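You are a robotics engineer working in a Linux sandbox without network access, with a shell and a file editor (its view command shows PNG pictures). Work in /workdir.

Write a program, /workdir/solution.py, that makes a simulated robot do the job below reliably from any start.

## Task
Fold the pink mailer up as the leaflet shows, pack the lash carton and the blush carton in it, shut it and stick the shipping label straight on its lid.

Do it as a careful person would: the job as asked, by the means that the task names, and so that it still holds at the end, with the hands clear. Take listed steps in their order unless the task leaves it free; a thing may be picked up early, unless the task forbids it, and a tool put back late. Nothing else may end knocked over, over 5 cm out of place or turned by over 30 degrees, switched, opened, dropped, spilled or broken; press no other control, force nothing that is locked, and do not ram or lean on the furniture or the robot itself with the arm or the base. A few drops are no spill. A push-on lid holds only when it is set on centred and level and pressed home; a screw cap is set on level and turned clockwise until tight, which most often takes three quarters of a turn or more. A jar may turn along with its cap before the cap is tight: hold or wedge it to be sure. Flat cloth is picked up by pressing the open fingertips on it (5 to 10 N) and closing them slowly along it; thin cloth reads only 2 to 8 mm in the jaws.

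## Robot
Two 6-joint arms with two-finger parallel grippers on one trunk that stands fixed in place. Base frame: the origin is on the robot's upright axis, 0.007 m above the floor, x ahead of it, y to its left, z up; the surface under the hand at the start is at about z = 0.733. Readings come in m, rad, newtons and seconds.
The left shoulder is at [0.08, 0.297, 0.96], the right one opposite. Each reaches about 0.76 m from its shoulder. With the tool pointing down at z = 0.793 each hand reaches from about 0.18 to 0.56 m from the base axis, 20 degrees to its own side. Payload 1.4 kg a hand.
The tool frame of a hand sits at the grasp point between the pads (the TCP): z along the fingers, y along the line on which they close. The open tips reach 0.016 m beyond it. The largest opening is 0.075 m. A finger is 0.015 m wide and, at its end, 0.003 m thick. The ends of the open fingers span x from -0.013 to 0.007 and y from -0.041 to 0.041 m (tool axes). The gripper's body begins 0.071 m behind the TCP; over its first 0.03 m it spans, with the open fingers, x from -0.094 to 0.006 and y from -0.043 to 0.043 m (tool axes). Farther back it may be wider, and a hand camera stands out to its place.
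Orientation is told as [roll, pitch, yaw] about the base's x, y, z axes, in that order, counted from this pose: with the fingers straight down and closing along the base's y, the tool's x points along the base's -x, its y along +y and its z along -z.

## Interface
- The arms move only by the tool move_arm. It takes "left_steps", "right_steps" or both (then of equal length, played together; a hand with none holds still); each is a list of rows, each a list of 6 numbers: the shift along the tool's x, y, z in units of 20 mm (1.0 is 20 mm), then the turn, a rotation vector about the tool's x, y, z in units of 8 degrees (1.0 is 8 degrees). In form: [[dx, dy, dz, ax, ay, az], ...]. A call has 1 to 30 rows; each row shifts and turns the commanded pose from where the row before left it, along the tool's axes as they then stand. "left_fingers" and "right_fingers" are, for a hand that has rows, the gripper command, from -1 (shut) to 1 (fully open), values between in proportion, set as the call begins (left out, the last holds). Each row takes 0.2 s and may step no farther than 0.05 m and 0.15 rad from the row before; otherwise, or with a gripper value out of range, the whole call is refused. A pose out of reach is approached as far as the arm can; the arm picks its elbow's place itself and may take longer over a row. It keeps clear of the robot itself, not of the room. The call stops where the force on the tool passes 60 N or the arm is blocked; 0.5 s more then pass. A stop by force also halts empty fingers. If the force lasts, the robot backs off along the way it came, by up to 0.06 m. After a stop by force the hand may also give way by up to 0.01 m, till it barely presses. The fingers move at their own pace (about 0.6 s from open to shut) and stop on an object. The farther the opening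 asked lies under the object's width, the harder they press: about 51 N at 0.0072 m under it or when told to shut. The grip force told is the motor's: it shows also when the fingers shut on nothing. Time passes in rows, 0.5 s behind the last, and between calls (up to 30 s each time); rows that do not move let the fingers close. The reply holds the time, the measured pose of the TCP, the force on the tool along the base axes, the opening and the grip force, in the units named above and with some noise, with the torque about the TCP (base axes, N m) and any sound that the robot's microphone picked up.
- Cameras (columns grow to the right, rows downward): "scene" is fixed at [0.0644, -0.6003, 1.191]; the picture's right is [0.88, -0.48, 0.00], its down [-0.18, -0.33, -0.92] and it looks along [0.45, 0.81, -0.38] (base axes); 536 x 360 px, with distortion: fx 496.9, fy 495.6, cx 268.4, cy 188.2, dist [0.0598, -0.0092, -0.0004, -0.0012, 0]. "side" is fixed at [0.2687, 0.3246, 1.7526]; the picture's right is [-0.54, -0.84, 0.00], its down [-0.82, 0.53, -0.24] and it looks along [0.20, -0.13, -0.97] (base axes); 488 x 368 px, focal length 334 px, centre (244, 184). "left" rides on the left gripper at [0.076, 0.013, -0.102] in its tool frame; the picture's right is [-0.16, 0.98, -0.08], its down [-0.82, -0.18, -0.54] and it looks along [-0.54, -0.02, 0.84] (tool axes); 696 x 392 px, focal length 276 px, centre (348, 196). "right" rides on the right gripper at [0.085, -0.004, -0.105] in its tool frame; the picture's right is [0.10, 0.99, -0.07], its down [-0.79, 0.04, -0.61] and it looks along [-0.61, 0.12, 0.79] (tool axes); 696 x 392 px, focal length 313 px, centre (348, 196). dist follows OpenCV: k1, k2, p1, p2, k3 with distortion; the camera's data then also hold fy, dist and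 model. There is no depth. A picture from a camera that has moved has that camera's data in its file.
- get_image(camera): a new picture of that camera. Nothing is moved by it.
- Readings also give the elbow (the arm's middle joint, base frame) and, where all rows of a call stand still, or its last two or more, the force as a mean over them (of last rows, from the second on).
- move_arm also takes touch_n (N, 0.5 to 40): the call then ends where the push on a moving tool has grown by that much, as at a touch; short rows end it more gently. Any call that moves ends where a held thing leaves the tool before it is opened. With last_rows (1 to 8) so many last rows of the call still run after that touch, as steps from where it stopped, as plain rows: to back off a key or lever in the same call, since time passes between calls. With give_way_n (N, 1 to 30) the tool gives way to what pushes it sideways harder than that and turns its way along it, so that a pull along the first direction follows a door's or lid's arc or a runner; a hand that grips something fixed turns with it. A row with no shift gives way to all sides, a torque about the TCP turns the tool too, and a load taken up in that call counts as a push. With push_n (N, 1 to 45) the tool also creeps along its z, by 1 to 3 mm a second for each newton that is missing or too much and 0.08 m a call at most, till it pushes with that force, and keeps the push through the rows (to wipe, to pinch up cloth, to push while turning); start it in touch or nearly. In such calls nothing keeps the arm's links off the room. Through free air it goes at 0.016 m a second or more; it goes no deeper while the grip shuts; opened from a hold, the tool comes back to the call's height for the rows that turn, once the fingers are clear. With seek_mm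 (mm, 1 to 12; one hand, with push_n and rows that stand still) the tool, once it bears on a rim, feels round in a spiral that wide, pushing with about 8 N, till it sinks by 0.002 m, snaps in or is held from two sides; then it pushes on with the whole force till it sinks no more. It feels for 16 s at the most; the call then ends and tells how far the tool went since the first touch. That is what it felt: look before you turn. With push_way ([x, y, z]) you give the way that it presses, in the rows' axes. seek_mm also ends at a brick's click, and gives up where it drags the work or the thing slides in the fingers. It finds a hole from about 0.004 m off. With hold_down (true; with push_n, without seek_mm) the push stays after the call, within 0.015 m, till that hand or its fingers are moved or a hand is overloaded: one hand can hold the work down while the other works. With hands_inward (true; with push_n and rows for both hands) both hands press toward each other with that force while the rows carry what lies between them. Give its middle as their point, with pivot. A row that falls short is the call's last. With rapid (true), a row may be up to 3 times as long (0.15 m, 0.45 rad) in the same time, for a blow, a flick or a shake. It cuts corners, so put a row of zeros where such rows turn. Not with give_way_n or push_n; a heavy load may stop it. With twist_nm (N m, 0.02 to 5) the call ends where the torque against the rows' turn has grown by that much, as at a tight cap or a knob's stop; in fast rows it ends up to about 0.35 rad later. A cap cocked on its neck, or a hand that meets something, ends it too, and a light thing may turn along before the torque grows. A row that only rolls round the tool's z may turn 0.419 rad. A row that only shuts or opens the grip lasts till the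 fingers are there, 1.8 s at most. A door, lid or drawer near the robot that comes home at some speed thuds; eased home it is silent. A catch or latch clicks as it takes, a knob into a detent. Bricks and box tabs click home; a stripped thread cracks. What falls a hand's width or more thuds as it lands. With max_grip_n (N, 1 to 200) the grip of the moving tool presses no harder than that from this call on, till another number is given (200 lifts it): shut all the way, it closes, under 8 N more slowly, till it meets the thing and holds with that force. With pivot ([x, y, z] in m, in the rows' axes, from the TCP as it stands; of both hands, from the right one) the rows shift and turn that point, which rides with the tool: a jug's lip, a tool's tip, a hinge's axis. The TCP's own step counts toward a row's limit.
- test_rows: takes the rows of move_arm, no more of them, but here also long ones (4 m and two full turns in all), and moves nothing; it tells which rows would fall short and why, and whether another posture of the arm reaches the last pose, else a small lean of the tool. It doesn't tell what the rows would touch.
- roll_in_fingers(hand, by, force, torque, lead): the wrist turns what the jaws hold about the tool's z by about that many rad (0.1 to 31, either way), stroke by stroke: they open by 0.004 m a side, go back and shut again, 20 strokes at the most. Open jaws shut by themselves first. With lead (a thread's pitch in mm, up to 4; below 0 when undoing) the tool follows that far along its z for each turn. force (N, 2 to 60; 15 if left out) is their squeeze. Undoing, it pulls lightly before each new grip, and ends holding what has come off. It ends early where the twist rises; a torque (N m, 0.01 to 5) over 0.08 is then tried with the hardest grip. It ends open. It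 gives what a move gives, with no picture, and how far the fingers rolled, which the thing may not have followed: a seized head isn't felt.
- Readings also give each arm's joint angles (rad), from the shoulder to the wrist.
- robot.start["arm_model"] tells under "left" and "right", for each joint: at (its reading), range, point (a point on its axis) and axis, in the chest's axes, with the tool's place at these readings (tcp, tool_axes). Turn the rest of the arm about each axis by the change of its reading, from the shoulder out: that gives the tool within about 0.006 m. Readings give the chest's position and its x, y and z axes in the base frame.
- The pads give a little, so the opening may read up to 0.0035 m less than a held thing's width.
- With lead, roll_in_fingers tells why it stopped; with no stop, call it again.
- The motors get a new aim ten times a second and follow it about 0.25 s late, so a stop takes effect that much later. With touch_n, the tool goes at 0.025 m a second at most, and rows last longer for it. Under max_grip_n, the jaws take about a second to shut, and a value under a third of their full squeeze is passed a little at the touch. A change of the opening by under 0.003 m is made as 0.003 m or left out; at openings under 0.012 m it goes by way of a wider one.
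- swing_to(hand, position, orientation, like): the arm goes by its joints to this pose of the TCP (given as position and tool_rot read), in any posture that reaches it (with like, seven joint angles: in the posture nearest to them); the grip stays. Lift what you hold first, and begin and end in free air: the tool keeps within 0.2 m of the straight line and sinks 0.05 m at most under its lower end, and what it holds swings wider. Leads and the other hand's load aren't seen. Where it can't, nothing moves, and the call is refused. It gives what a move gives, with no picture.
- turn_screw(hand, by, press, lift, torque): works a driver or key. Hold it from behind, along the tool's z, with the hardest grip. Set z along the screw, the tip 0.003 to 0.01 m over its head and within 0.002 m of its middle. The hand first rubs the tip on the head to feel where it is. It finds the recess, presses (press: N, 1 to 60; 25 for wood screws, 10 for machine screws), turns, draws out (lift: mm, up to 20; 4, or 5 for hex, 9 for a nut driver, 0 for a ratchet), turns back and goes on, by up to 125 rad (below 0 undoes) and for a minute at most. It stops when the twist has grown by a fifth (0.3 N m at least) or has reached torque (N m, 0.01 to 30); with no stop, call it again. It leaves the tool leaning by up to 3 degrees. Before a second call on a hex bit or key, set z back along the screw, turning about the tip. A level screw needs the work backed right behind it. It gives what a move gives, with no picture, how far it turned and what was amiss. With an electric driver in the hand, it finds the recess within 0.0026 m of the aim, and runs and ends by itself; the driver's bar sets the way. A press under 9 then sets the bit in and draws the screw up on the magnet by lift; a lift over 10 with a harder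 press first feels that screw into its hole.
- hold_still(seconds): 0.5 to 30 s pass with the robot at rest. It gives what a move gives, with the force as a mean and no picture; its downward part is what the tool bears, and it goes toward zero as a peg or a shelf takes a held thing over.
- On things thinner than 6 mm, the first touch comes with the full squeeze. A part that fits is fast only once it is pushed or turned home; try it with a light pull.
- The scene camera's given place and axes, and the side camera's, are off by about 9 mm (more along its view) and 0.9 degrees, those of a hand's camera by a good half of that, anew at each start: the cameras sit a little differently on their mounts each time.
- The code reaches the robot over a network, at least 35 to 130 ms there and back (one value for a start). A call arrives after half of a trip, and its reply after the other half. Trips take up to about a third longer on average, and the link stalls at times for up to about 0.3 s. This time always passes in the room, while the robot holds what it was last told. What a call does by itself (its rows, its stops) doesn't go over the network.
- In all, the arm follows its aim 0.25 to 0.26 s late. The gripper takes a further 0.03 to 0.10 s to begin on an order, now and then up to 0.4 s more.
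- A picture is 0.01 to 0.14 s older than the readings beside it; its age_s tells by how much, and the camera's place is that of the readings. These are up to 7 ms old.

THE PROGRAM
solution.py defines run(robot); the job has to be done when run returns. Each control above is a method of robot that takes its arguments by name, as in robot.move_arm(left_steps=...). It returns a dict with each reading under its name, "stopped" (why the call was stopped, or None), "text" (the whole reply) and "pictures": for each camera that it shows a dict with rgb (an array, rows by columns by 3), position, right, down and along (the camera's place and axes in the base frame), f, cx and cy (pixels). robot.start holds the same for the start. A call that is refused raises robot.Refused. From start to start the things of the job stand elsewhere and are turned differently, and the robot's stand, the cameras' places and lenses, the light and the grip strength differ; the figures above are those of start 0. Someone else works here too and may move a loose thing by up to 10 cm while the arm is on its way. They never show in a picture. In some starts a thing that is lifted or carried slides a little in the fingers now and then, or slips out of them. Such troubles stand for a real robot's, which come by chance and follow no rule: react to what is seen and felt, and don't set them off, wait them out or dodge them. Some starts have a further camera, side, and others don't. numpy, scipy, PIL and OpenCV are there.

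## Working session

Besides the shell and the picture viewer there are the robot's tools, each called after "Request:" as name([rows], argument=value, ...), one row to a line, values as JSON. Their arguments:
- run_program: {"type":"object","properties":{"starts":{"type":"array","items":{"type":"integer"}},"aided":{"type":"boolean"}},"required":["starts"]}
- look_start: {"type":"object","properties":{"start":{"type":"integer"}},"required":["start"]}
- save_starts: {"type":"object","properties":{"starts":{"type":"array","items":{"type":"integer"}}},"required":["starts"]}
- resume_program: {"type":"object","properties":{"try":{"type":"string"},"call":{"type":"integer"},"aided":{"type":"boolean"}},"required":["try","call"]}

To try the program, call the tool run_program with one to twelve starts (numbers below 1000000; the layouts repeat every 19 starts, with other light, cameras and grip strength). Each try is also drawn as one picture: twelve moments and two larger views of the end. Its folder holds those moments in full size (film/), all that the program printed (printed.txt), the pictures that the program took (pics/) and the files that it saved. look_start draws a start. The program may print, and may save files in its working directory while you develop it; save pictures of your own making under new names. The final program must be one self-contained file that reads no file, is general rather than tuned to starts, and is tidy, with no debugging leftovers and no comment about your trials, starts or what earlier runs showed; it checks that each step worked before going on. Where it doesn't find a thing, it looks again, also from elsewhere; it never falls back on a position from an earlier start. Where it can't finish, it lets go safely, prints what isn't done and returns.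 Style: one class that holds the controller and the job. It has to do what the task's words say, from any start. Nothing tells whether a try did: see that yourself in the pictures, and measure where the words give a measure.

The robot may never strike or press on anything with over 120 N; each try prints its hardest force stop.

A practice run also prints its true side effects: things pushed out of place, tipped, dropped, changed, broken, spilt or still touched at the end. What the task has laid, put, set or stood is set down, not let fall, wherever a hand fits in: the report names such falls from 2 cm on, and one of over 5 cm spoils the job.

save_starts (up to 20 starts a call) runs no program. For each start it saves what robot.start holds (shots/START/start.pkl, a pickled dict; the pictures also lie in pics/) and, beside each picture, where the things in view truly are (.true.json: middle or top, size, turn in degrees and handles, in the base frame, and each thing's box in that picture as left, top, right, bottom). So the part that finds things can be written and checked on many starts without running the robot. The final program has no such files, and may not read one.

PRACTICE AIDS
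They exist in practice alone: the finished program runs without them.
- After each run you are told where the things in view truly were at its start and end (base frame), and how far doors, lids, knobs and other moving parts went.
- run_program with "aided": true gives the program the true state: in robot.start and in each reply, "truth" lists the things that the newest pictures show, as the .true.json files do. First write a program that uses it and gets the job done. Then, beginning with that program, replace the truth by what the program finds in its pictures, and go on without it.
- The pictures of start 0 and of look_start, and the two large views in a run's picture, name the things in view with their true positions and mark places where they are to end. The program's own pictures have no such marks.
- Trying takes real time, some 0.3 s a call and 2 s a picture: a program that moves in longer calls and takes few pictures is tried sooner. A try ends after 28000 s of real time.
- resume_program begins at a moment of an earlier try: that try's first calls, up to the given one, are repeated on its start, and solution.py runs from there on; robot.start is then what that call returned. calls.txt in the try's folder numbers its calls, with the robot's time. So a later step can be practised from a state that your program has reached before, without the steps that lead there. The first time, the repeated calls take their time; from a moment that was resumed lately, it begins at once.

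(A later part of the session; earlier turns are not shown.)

View /workdir/v/end146.png

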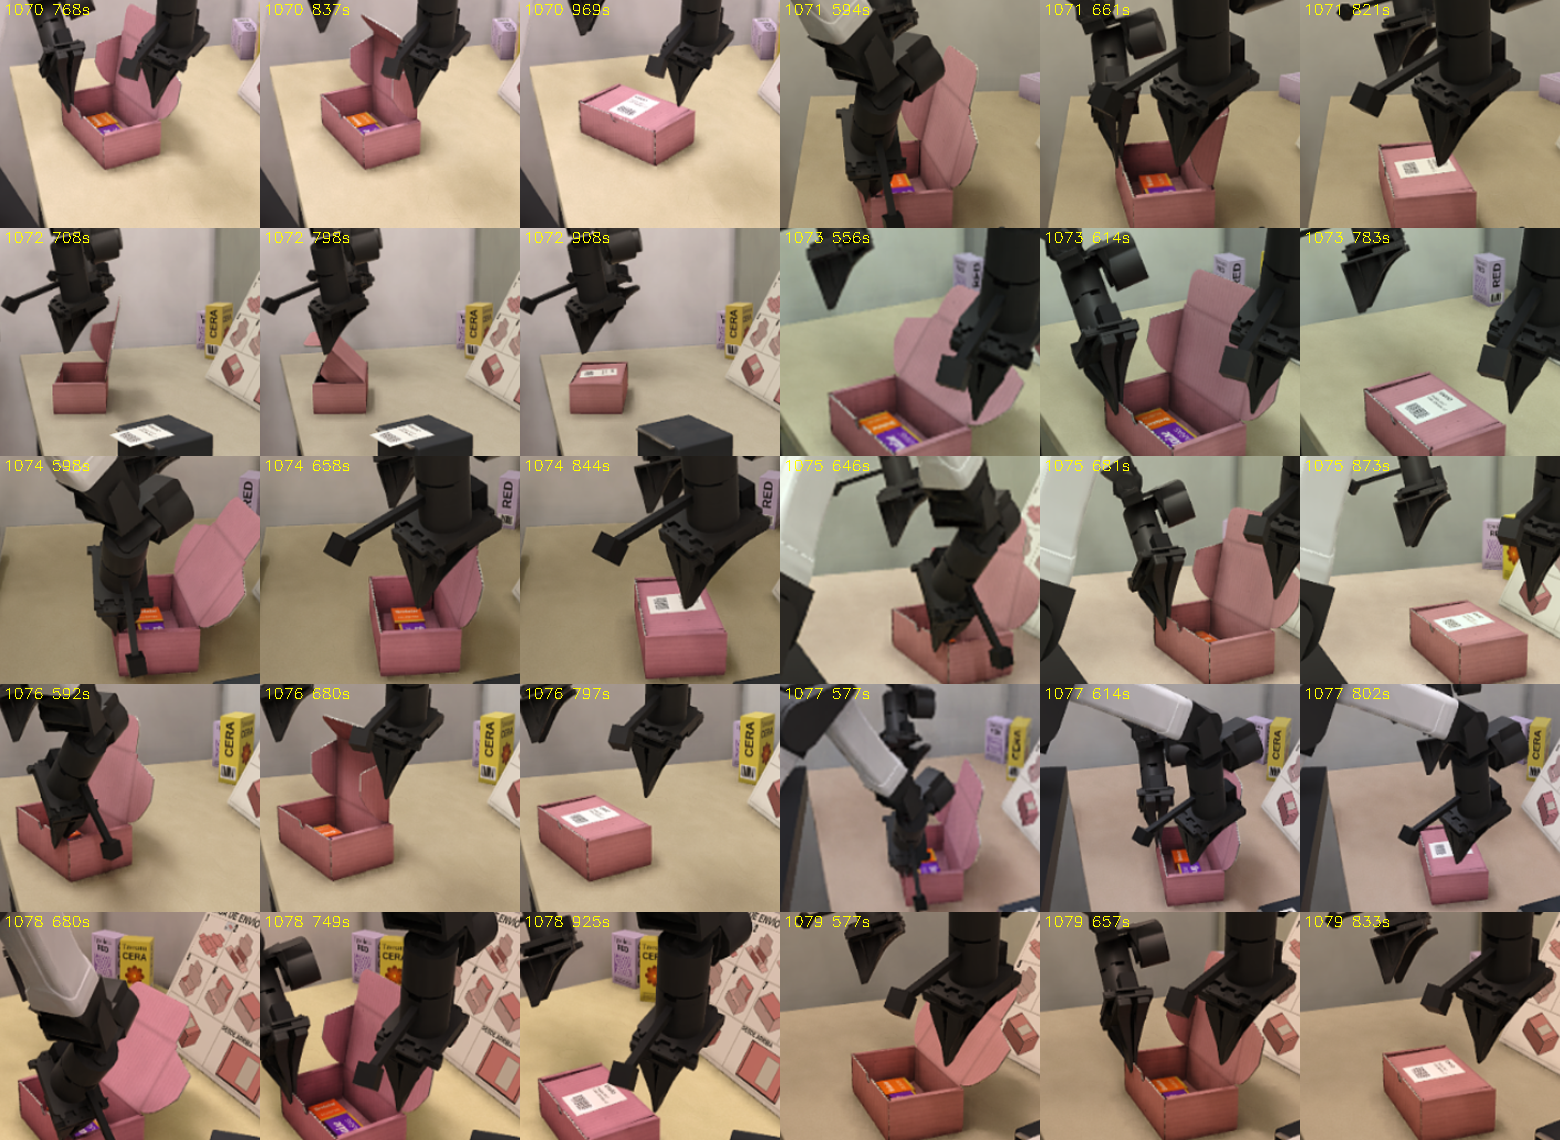

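```bash
cd /workdir && for s in 1072 1075 1076; do echo $s; ls runs/146_start$s/pics | grep png | grep -E "left|right" | tail -42 | tr '\n' ' ' | sed 's/.png//g'; echo; done; cat src/g_label.py
```

```text
1072
352_right 385_left 386_right 399_left 400_right 406_left 409_left 443_left 446_left 483_left 486_left 526_left 531_left 532_right 541_left 542_right 560_left 561_right 570_left 571_right 579_left 580_right 588_left 589_right 604_left 605_right 614_left 615_right 627_left 628_right 635_left 636_right 661_left 662_right 669_left 670_right 674_left 677_right 691_left 705_left 706_right 710_left 
1075
345_right 358_left 359_right 385_left 386_right 399_left 400_right 406_left 409_left 434_left 437_left 473_left 476_left 477_right 486_left 487_right 503_left 504_right 513_left 514_right 521_left 522_right 530_left 531_right 546_left 547_right 556_left 557_right 569_left 570_right 577_left 578_right 603_left 604_right 611_left 612_right 616_left 619_right 633_left 646_left 647_right 651_left 
1076
304_right 317_left 318_right 338_left 339_right 351_left 352_right 358_left 361_left 398_left 401_left 432_left 435_left 436_right 445_left 446_right 462_left 463_right 472_left 473_right 480_left 481_right 489_left 490_right 505_left 506_right 516_left 517_right 529_left 530_right 537_left 538_right 561_left 562_right 569_left 570_right 574_left 577_right 591_left 602_left 603_right 607_left 

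    # ---------------------------------------------------------------- the label

    def on_label(self, frame, dip, rake, back=0, up=0):
        """The path point at which the right hand has the label's near end between its jaws."""
        tilt = turn(0, -dip * DEG)
        rot = aimed(tilt @ slant(90, 90 + rake), tilt @ slant(90, rake))
        return spot(frame, (rake * abs(rake) / 90, -29.5 - back, up), rot)

    def laying(self, lid, rake, back=0, up=0):
        """The path point at which the right hand lays the label on a frame, as flat as its body lets it."""
        return self.on_label(lid, 18 + rake**2 / 200, rake, back, up)

    def push_mailer(self, target):
        """Pushes the shut mailer to a pose: its right end from the front, its left end from the front or the back."""
        def beside(*steps):
            return {hand: [self.near(hand, (-70, np.copysign(62 + gap, -way), z), slant(27, 0), (-1, 0, 0))
                           for gap, z in steps] for hand, way in ways.items()}

        ways = {"left": carry(invert(self.box) @ target, (-70, 0, 0))[1], "right": 1}
        self.move(fingers=dict.fromkeys(SIDE, 0), speed=200, **beside((18, 140), (18, 45)))
        self.move(speed=60, **beside((0, 45))); status(self, "beside", *SIDE)
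        self.box = target
        self.move(speed=40, **beside((0, 45), (0, 45))); status(self, "turned", *SIDE)
        self.move(**beside((16, 45), (16, 120)))
        self.locate(SIDE)

    def label_approach(self, dip, rake):
        """How wide the jaws open to take the label, and the path points that bring them down before its end."""
        width = 26 + 1.2 * (dip - 25)
        back = 31 - width / 2 * np.sin(dip * DEG)
        return width, [self.on_label(self.label, dip, rake, back, up) for up in (75, 40, 0)]

    def label_grasp(self, box):
        """The best way to bring the label to a mailer at a pose: its merit, the label's frame there, dip and rake."""
        def rated(yaw, dip, rake):
            lid = box @ level_pose(0, 0, LID_TOP, yaw)
            ease = self.ease("right", *self.label_approach(dip, rake)[1], self.laying(lid, rake, 22, 4), feeder=False)
            return min(ease, 12) - (dip + abs(rake)) / 6, lid, dip, rake

        options = product((0, np.pi), range(25, 51, 5), range(-39, 40, 13))
        return max((rated(*option) for option in options), key=lambda way: way[0])

    def take_label(self):
        """Pinches the label's free end and peels it off the feeder; gives its frame on the lid and the grasp's rake."""
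        self.find_label()
        places = [level_pose(455, *self.box[1:3, 3], yaw * DEG) for yaw in (-88, -60)]
        best = max(places, key=lambda place: self.label_grasp(place)[0] - 2 * abs(yaw_of(invert(self.box) @ place)))
        for gain in (3, 6):
            if self.label_grasp(best)[0] > self.label_grasp(self.box)[0] + gain:
                self.push_mailer(best)
                self.find_label()
        _, lid, dip, rake = self.label_grasp(self.box)
        point = partial(self.on_label, self.label, dip, rake)
        width, path = self.label_approach(dip, rake)
        self.go("right", path, width, speed=200)
        self.settle("right"); status(self, f"before {dip} {rake} {_:.0f}", "right")
        self.go("right", [point()], speed=60)
        self.settle("right", within=2)
        self.grip("right"); status(self, "grip", "right")
        self.way_back["right"] = [point(10, 70), point()]
        self.go("right", [point(10, 70)], speed=60)
        return lid, rake

    def line_label_up(self, lid, rake):
        """Looks at the held label over the lid; gives the frame to aim at, which allows for how it sits in the jaws."""
        self.go("right", [self.laying(lid, rake, 0, 70), self.laying(lid, rake, -2, 40)], speed=120)
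        self.go("left", [self.near("left", (x, 20, 165), slant(8, 0), (-1, 0, 0)) for x in (-200, -28)], 75, speed=200)
        self.settle("right"); status(self, "above", "right")
        usual = self.tip("right") @ invert(self.on_label(BASE, -6, rake)[0])
        held = self.trace_label([self.look("left")], usual)
        require(held is not None, "the label was not seen in the jaws")
        slip = invert(held) @ usual; dprint('slip', slip[:2, 3], yaw_of(slip) / DEG); cartons(self)
        lid = lid @ (slip if abs(yaw_of(slip)) > 4 * DEG else pose(slip[:3, 3]))
        self.go("right", [self.laying(lid, rake, -2, 40)])
        self.settle("right")
        return lid

    def lay_label(self, lid, rake):
        """Lays the held label on the lid and pins it with the left hand while the right lets go."""
        point, pin = partial(self.laying, lid, rake), partial(self.on_top, "left", 0, 15 * np.sign(lid[0, 1]))
        self.way_back.clear()
        self.labelled = True
        self.move(fingers={"left": 0}, speed=50, left=[self.goal["left"]],
                  right=[point(-2, 26), point(1, 14), point(3, 4)]); status(self, "down", "right")
        self.go("left", [pin(15), pin(0), pin(0, 8), pin(0, 8)], speed=100); status(self, "press", "left", "right")
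        self.go("right", [point(3, 8)] * 3 + [point(24, 9)], 14, speed=40); status(self, "out", "right")
        self.go("right", [(pose((0, -aside, 0)) @ point(24, up)[0], SLACK)
                          for aside, up in ((40, 30), (110, 80), (230, 90))]); status(self, "away", "right")
        self.go("left", [pin(0), pin(20)], speed=100)

    def dab_label(self):
        """Presses the label down in its middle and toward its corners."""
        dabs = product(((0, -10), (-14, -30), (20, -30), (20, 30), (-14, 30)),
                       ((20, 0), (0, 0), (0, 6), (0, 6), (0, 0), (20, 0)))
        self.go("left", [self.on_top("left", *place, *step) for place, step in dabs], 0, speed=100); status(self, "dabbed", "left")

    def label_on_lid(self):
        """Whether the left camera sees the label lying straight in the middle of the lid."""
        views = self.look_from(left=self.on_top("left", 25, 0, 70))
        label = self.trace_label(views, self.box @ pose((0, 0, LID_TOP)), hidden=-np.inf); cartons(self); dprint('on lid', label is not None and ((invert(self.box) @ label)[:2, 3], wrap(yaw_of(label) - yaw_of(self.box)) / DEG))
        self.go("left", [self.stand_by("left")], speed=220)
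        return label is not None and abs(wrap(yaw_of(label) - yaw_of(self.box))) < 8 * DEG
```

```bash
cd /workdir && python3 mont.py v/c146.png 3 520 146_start1072 531_left 541_left 710_left 146_start1075 476_left 486_left 651_left 146_start1076 435_left 445_left 607_left 146_start1072 691_left 705_left 706_right; grep -n "def trace_label" -A48 src/c_*.py | cut -d- -f3- | head -80
```

```text
        """Fits the label's frame, within its plane, to its edges beyond y = hidden; None if they aren't there."""
        points, ways = along_edges(LABEL, 3)
        for view in views:
            view.update(image=np.minimum(3 * self.hues(view)[2], 1.5), usable=self.unhidden[view["name"]])

        def moved(x):
            return frame @ level_pose(10 * x[0], 10 * x[1], 0, 0.2 * x[2])

        def choose(view, x):
            here, ahead = (project(view, carry(moved(x), p))[0] for p in (points, points + ways))
            return unit(ahead - here)[:, ::-1] * [-1, 1], points[:, 1] > hidden

        x, fitted, shown = follow_edges(views, lambda x: carry(moved(x), points * (1 + x[3] / 100)), choose, 4, reaches)
        return moved(x) if fitted.sum() > max(30, 0.7 * shown.sum()) else None

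    def spot_label(self, view):
        """The frame of the label on its dark feeder, with y toward the feeder's back, if a hand's view shows it."""
        red, blue, light = self.hues(view)
        white = np.clip(8 * (blue - red - 0.03), 0, 1) * (light > -0.15) * (red < 0.06)
        image = (white - np.clip(-4 * (light + 0.1), 0, 1)) * self.unhidden[view["name"]]
        image, seen = self.top_view(view, np.float32(image), self.table + FEEDER_HEIGHT)
        x, y, yaw, contrast = match_shape((image * seen)[:150, :160], LABEL * 0.9, FEEDER_TOP, range(-168, -10, 4))
        frame = level_pose(x, y, self.table + FEEDER_HEIGHT, yaw)
        steep = unit(view["eye"][:3, 3] - frame[:3, 3])[2] > 0.5
        return self.trace_label([view], frame) if contrast > 1.1 and steep else None

    def pointing(self, hand, target, distance):
        """A path point from which the hand's camera sees a place just beyond the open fingertips."""
        x, y, _ = target - SHOULDER[hand]
        heading = np.arctan2(y, x) / DEG
        rots = {lean: aimed(slant(lean, heading), -slant(90, heading)) for lean in range(-10, 61, 7)}
        beyond = [15 - 0.5 * distance, 0, distance]
        points = {lean: spot(BASE, target - rot @ beyond, rot) for lean, rot in rots.items()}
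        return points[max(points, key=lambda lean: self.ease(hand, points[lean]) - abs(lean - 4) / 3)]

    def look_from(self, **points):
        """Takes hands, with open jaws, to path points; gives their cameras' views from there."""
        self.travel(75, points)
        return [self.look(hand) for hand in points]

    def sight_carton(self, name, views):
        """Notes where the views show a carton; tells whether they do."""
        rough = self.spot_carton(views, name)
        if rough is not None:
            nearest = sorted(views, key=lambda view: np.linalg.norm((view["eye"] - rough)[:2, 3]))
            found = (self.measure_carton(view, name, rough) for view in nearest)
            self.cartons[name] = next(filter(None, found), (rough, CARTONS[name]))
        return rough is not None
```

View /workdir/v/c146.png

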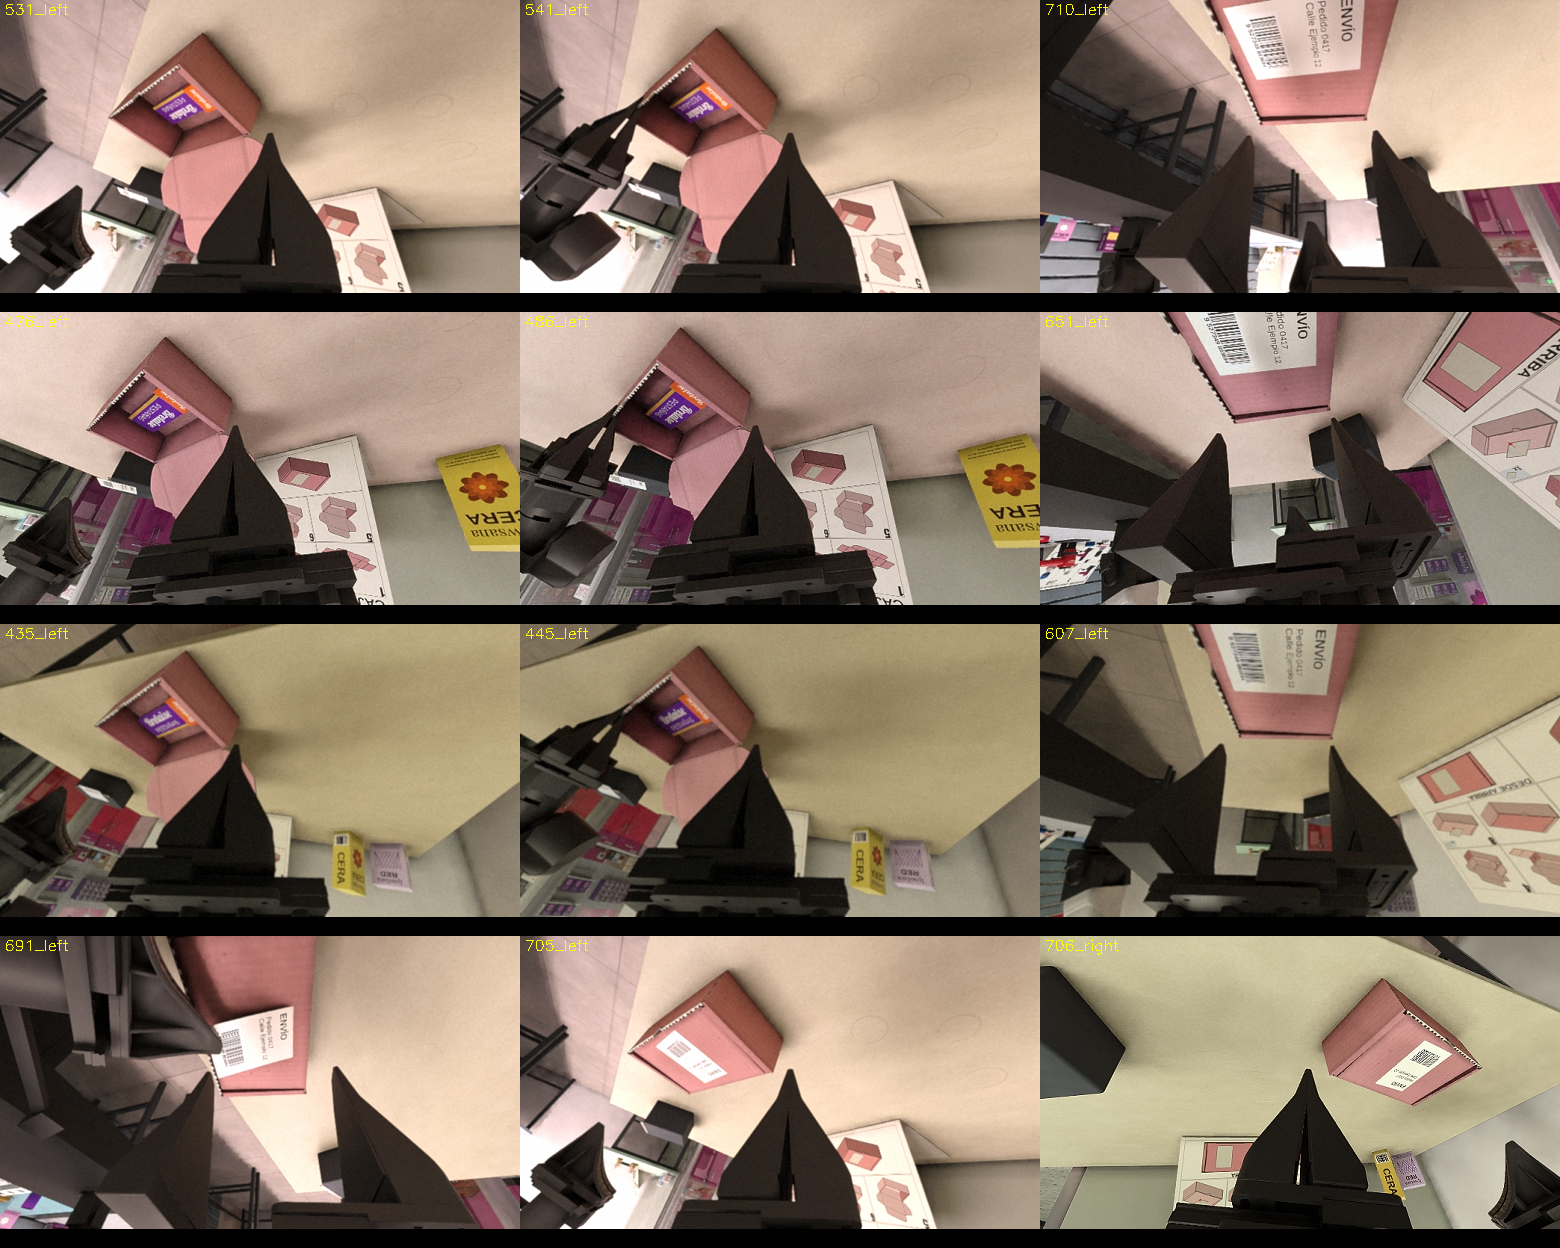

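```bash
cd /workdir
for d in runs/144_* runs/145_*; do echo "$(basename $d) | $(grep -E '^slip' $d/out.txt | tail -1 | cut -c1-60) | $(grep -E '^on lid' $d/out.txt | tail -1 | cut -c1-90) | $(grep -oE 'before [0-9]+ -?[0-9]+' $d/out.txt | tail -1)"; done; grep -n "def cartons" -A22 dev/devlib.py; grep -A3 -E '^slip' runs/145_start1036/out.txt | cut -c1-260; grep -n "def label_it\|def stick\|take_label" -B2 -A16 src/h_job.py
```

```text
144_start1036 |  |  | 
144_start1040 | slip [-2.  -1.2] 0.05280533795371783 | on lid (array([ 6. , -6.9]), np.float64(-2.007605976219758)) | before 30 -26
144_start1042 | slip [-4.6 -0.2] -0.08884059306777539 | on lid (array([ 4.3, -2.6]), np.float64(-2.144576750922214)) | before 25 0
144_start1051 | slip [ 0.3 -4.8] 0.6394548083436711 | on lid (array([ 1.1, -7.2]), np.float64(1.0741687125926171)) | before 50 -39
144_start1052 | slip [-0.5 -0. ] -2.0036555133805947 | on lid (array([5.4, 0.1]), np.float64(-0.7350272216650283)) | before 40 -13
144_start1053 | slip [-3.1 -4. ] 1.3146537367445674 | on lid (array([ 7.4, -0.4]), np.float64(-2.70981239246376)) | before 25 -26
144_start1054 | slip [-5.9  1. ] -0.8796346527265259 | on lid (array([ 6.4, -0.6]), np.float64(-0.22177461092244793)) | before 25 0
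144_start1056 | slip [-5.3 -6.2] -0.8274713223347554 | on lid (array([1.3, 0.1]), np.float64(-0.6369045548148727)) | before 25 0
144_start1057 | slip [-4.6  4.2] -0.12183926162007801 | on lid (array([ 3. , -0.5]), np.float64(-2.415416421464658)) | before 25 0
144_start1058 | slip [-3.6 -3.4] 0.9894955619266957 | on lid (array([ 1.5, -2.9]), np.float64(-1.4638186163735267)) | before 25 -13
144_start1060 | slip [-0.9 -0.2] -0.9644487150104433 | on lid (array([4.2, 0.8]), np.float64(-0.4780716088174023)) | before 30 0
144_start1062 | slip [-5.6  0.2] -0.5119795985015516 | on lid (array([ 6.1, -2.8]), np.float64(-0.24573307066717473)) | before 25 -13
145_start1036 | slip [-8.7 -2.9] -0.45748234315676445 | on lid (array([-1.4, -3.5]), np.float64(-0.49324503710040873)) | before 30 0
145_start1040 | slip [-1.8 -3.1] 0.5582946804685877 | on lid (array([ 2.8, -9.5]), np.float64(-0.662908963156084)) | before 30 -26
145_start1053 | slip [-4.8 -5.5] 1.9780164761020735 | on lid (array([ 5.2, -4.1]), np.float64(-3.425500286004289)) | before 25 -26
145_start1057 | slip [-4.3  3.9] 0.22708974900741632 | on lid (array([ 1.8, -1. ]), np.float64(-1.7909696912911226)) | before 25 0
145_start1060 | slip [-0.5  1.3] -1.052556206228364 | on lid (array([5.3, 1. ]), np.float64(-0.44117622325661027)) | before 30 0
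145_start1063 | slip [-0.6  0.1] -1.64627524734754 | on lid (array([ 3.6, -0.9]), np.float64(-0.37314959503627204)) | before 30 -13
145_start1064 | slip [-4.7 -4.6] -0.6206285443340833 | on lid (array([ 0.3, -0.4]), np.float64(-0.8009340268737835)) | before 35 0
145_start1065 | slip [-0.6 -4.1] -0.5143974076951571 | on lid (array([ 6.8, -2.8]), np.float64(-1.5212158619927107)) | before 35 0
145_start1066 | slip [-3.7  1. ] -0.4028435655427932 | on lid (array([ 0.1, -0.7]), np.float64(-0.9071984792979204)) | before 25 0
145_start1067 | slip [-3.5 -1.2] -0.6355238386378584 | on lid (array([ 2.2, -1.4]), np.float64(-1.0942016599763724)) | before 30 0
145_start1068 | slip [-3.5 -2.2] -0.7496817094861724 | on lid (array([ 1.7, -3.3]), np.float64(-0.42842354596895027)) | before 25 0
145_start1069 | slip [-0.1 -5.6] -2.131691386087792 | on lid (array([ 2.8, -2.1]), np.float64(-0.04090882349407877)) | before 40 -13
122:def cartons(j,rel=True):
123-    if 'pink mailer' not in j.robot.T: return
124-    for n in('lash carton','blush carton','shipping label'):
125-        F=(invert(gauge(j)@true_box(j.robot.T)) if rel else BASE)@true_pose(j,n); dprint('   ',n.split()[0],F[:3,3].round(),round(yaw_of(F)/DEG),j.robot.T[n]['tilt'],end='')
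126-    dprint()
slip [-8.7 -2.9] -0.45748234315676445
    lash [24. -7. 11.] 1 0    blush [-49.  -7.  12.] 89 0    shipping [ 2.  6. 90.] 0 25
[563 757.9] down r[-1 0 1] F[ 0 -0 2] w0.4 bw=91 fw=89 liw=91 llw=89 low=90 lwt=88 l=91 riw=94 rlw=89 row=90 rwt=85 tf=88
[564 760.3] press l[-1 0 7] F[ 1 1 12] w0.0 r[-1 0 1] F[ 1 1 -1] w0.4 bw=91 fw=89 liw=91 llw=89 low=90 lwt=88 l=92 riw=94 rlw=89 row=90 rwt=85 tf=88
122-        require(self.angles["lid"] > 84, "the lid is not home")
123-
124:    def stick_label(self):
125-        """Takes the label off its feeder and sticks it on the middle of the lid."""
126-        if not self.label_on_lid():
127:            lid, rake = self.take_label()
128-            self.lay_label(self.line_label_up(lid, rake), rake)
129-        self.dab_label()
130-        self.locate(SIDE)
131-        require(self.label_on_lid(), "the label does not lie straight on the lid")
132-
133-    def back_off(self):
134-        """Puts back what a hand carries, lets go of the mailer and takes both hands clear."""
135-        for hand in sorted(SIDE, key=lambda name: -self.load[name][0, 2]):
136-            with suppress(RuntimeError, self.robot.Refused):
137-                if hand in self.way_back:
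138-                    self.go(hand, self.rise(hand, 90) + self.way_back.pop(hand), speed=100)
139-            with suppress(RuntimeError, self.robot.Refused):
140-                here = self.tip(hand)
141-                self.go(hand, [(here, SLACK)] * 3, min(75, self.opening(hand) + 30))
142-                self.go(hand, [(here @ pose((0, 0, -45)), SLACK)])
143-            with suppress(RuntimeError, self.robot.Refused):
```

```bash
cd /workdir && python3 - <<'E'
import glob,re
R=[]
for d in sorted(glob.glob('runs/1[2-4][0-9]_start*')):
    try: t=open(d+'/out.txt').read()
    except Exception: continue
    m=re.findall(r'(?m)^slip \[.*\] (\S+)\n.*shipping \[.*\] (-?\d+) (\S+)',t)
    e=re.findall(r'(?m)shipping \[.*\] (-?\d+) \S+\non lid \(.*float64\((\S+?)\)',t)
    if m and e:
        w=lambda a:(int(a)+90)%180-90
        R.append((d[5:],round(float(m[-1][0]),1),w(m[-1][1]),w(e[-1][0]),round(float(e[-1][1]),1)))
print(len(R)); 
import collections
print('final true skew',sorted(collections.Counter(r[3] for r in R).items()))
for r in R:
    if abs(r[1])>1.5 or abs(r[3])>1: print('%s slip %s held-true %s final-true %s final-seen %s'%r)
E
```

```text
90
final true skew [(-1, 7), (0, 39), (1, 32), (2, 10), (3, 2)]
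125_start323 slip -1.7 held-true 2 final-true 2 final-seen -0.5
125_start328 slip -2.0 held-true 2 final-true -1 final-seen -2.7
133_start310 slip -0.4 held-true 3 final-true 2 final-seen 0.5
133_start347 slip -1.7 held-true 2 final-true 1 final-seen -0.6
133_start348 slip -0.1 held-true 2 final-true 2 final-seen 0.1
133_start350 slip 3.5 held-true 0 final-true 0 final-seen -3.2
135_start1012 slip -2.1 held-true 1 final-true 1 final-seen -0.1
135_start1015 slip 1.7 held-true -1 final-true 0 final-seen -1.5
135_start1023 slip -1.2 held-true 1 final-true 2 final-seen -0.9
136_start1012 slip -2.3 held-true 1 final-true 2 final-seen 0.6
136_start1020 slip 1.7 held-true 2 final-true 0 final-seen -1.9
138_start1032 slip 2.2 held-true 2 final-true 1 final-seen -0.7
139_start1013 slip 0.2 held-true 2 final-true 3 final-seen 0.9
139_start1032 slip -0.5 held-true 3 final-true 3 final-seen 1.4
139_start1045 slip -1.7 held-true 1 final-true 1 final-seen 0.4
143_start1051 slip 0.3 held-true 2 final-true 2 final-seen 1.3
144_start1051 slip 0.6 held-true 0 final-true 2 final-seen 1.1
144_start1052 slip -2.0 held-true 1 final-true 1 final-seen -0.7
144_start1056 slip -0.8 held-true 1 final-true 2 final-seen -0.6
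145_start1053 slip 2.0 held-true 0 final-true -1 final-seen -3.4
145_start1063 slip -1.6 held-true 0 final-true 2 final-seen -0.4
145_start1069 slip -2.1 held-true 1 final-true 2 final-seen -0.0
```

```bash
cd /workdir && python3 mont.py v/l146.png 3 520 146_start1072 691_left:130,60,500,260 146_start1075 633_left:130,60,500,260 146_start1076 591_left:130,60,500,260 146_start1072 677_right 146_start1075 619_right 146_start1076 577_right 146_start1072 669_left:100,20,420,240 705_left:100,20,420,240 674_left; tail -48 runs/146_start1072/calls.txt | tr '\n' ';'
```

```text
620 830.7 s get_image;621 830.8 s get_image;622 835.2 s move_arm;623 842.7 s hold_still;624 844.5 s move_arm;625 846.9 s move_arm;626 847.0 s get_image;627 847.1 s get_image;628 847.2 s get_image;629 847.2 s get_image;630 850.1 s move_arm;631 850.4 s get_image;632 852.8 s move_arm;633 854.8 s move_arm;634 855.0 s get_image;635 860.1 s move_arm;636 860.9 s move_arm;637 861.6 s move_arm;638 862.4 s move_arm;639 863.6 s move_arm;640 864.3 s move_arm;641 865.5 s move_arm;642 867.3 s move_arm;643 872.3 s move_arm;644 875.7 s move_arm;645 876.4 s move_arm;646 877.2 s move_arm;647 878.0 s move_arm;648 878.0 s get_image;649 878.8 s move_arm;650 879.6 s move_arm;651 880.3 s move_arm;652 881.1 s move_arm;653 882.9 s move_arm;654 885.3 s move_arm;655 887.0 s move_arm;656 889.6 s move_arm;657 890.8 s move_arm;658 897.4 s move_arm;659 899.2 s move_arm;660 902.4 s move_arm;661 902.5 s get_image;662 902.6 s get_image;663 902.7 s get_image;664 902.8 s get_image;665 905.8 s move_arm;666 905.9 s get_image;667 908.3 s move_arm;
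```

View /workdir/v/l146.png

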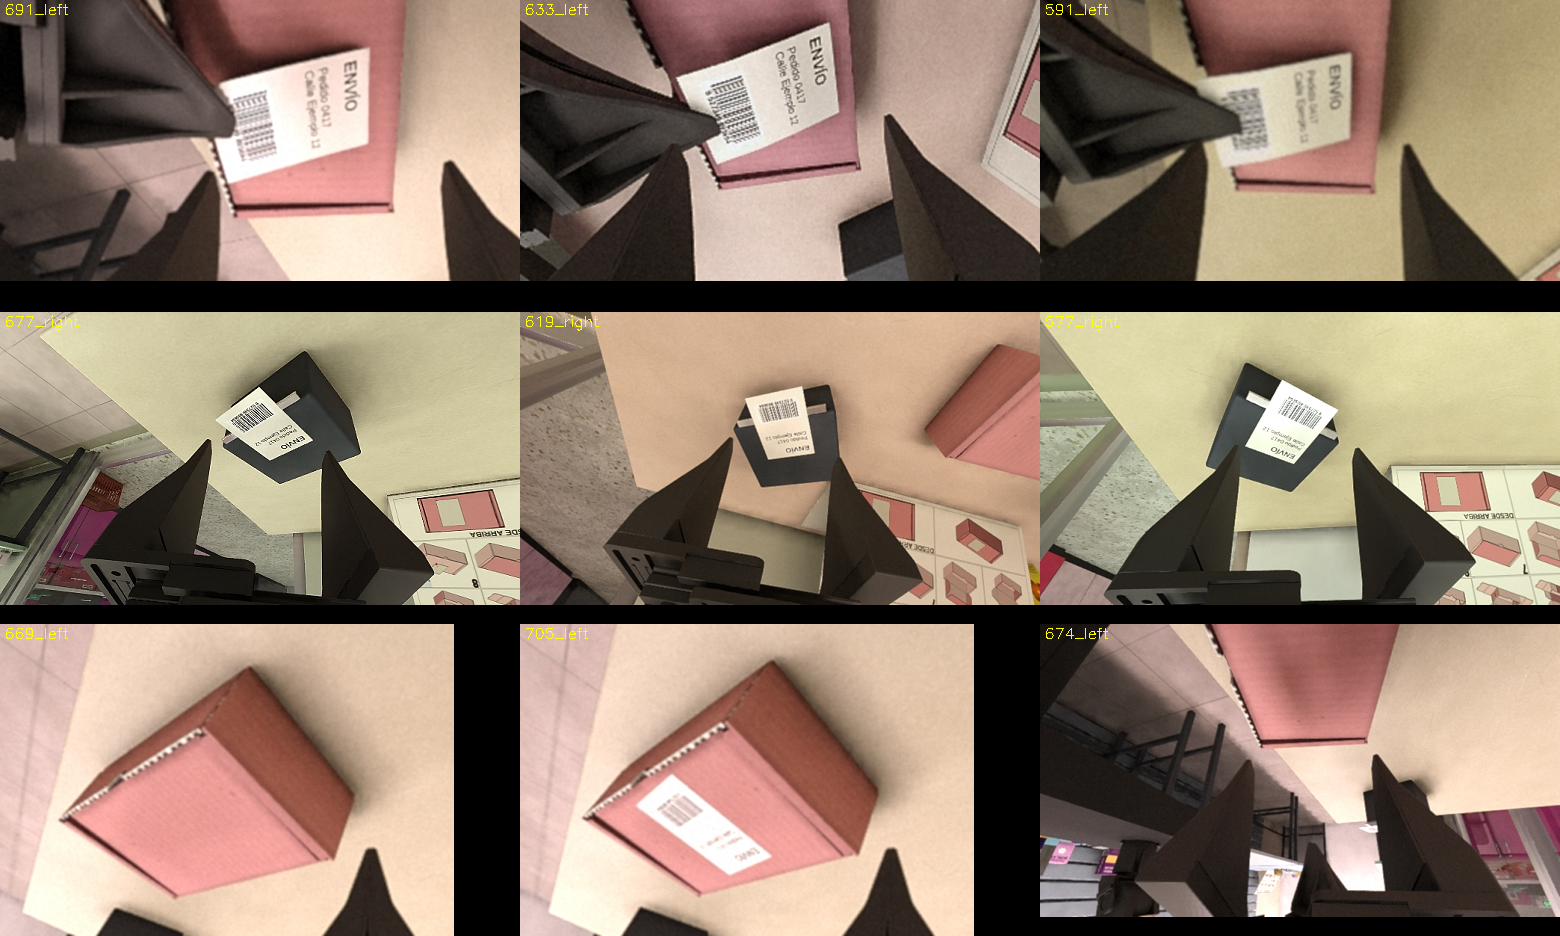

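```bash
cd /workdir && grep -n "def level_pose" -A4 src/*.py && python3 - <<'E'
from ed import sub
sub('g_label','''        lid = lid @ (slip if abs(yaw_of(slip)) > 4 * DEG else pose(slip[:3, 3]))
''','''        # A small turn may be the camera's own error, so only a share of it is made good.
        lid = lid @ level_pose(*slip[:3, 3], yaw_of(slip) * min(1, abs(yaw_of(slip)) / (6 * DEG)))
''')
E
./b.sh 99 && echo built
```

```text
src/a_head.py:150:def level_pose(x, y, z, yaw):
src/a_head.py-151-    """A pose that is turned about the upright alone."""
src/a_head.py-152-    return pose((x, y, z), turn(2, yaw))
src/a_head.py-153-
src/a_head.py-154-
built
```

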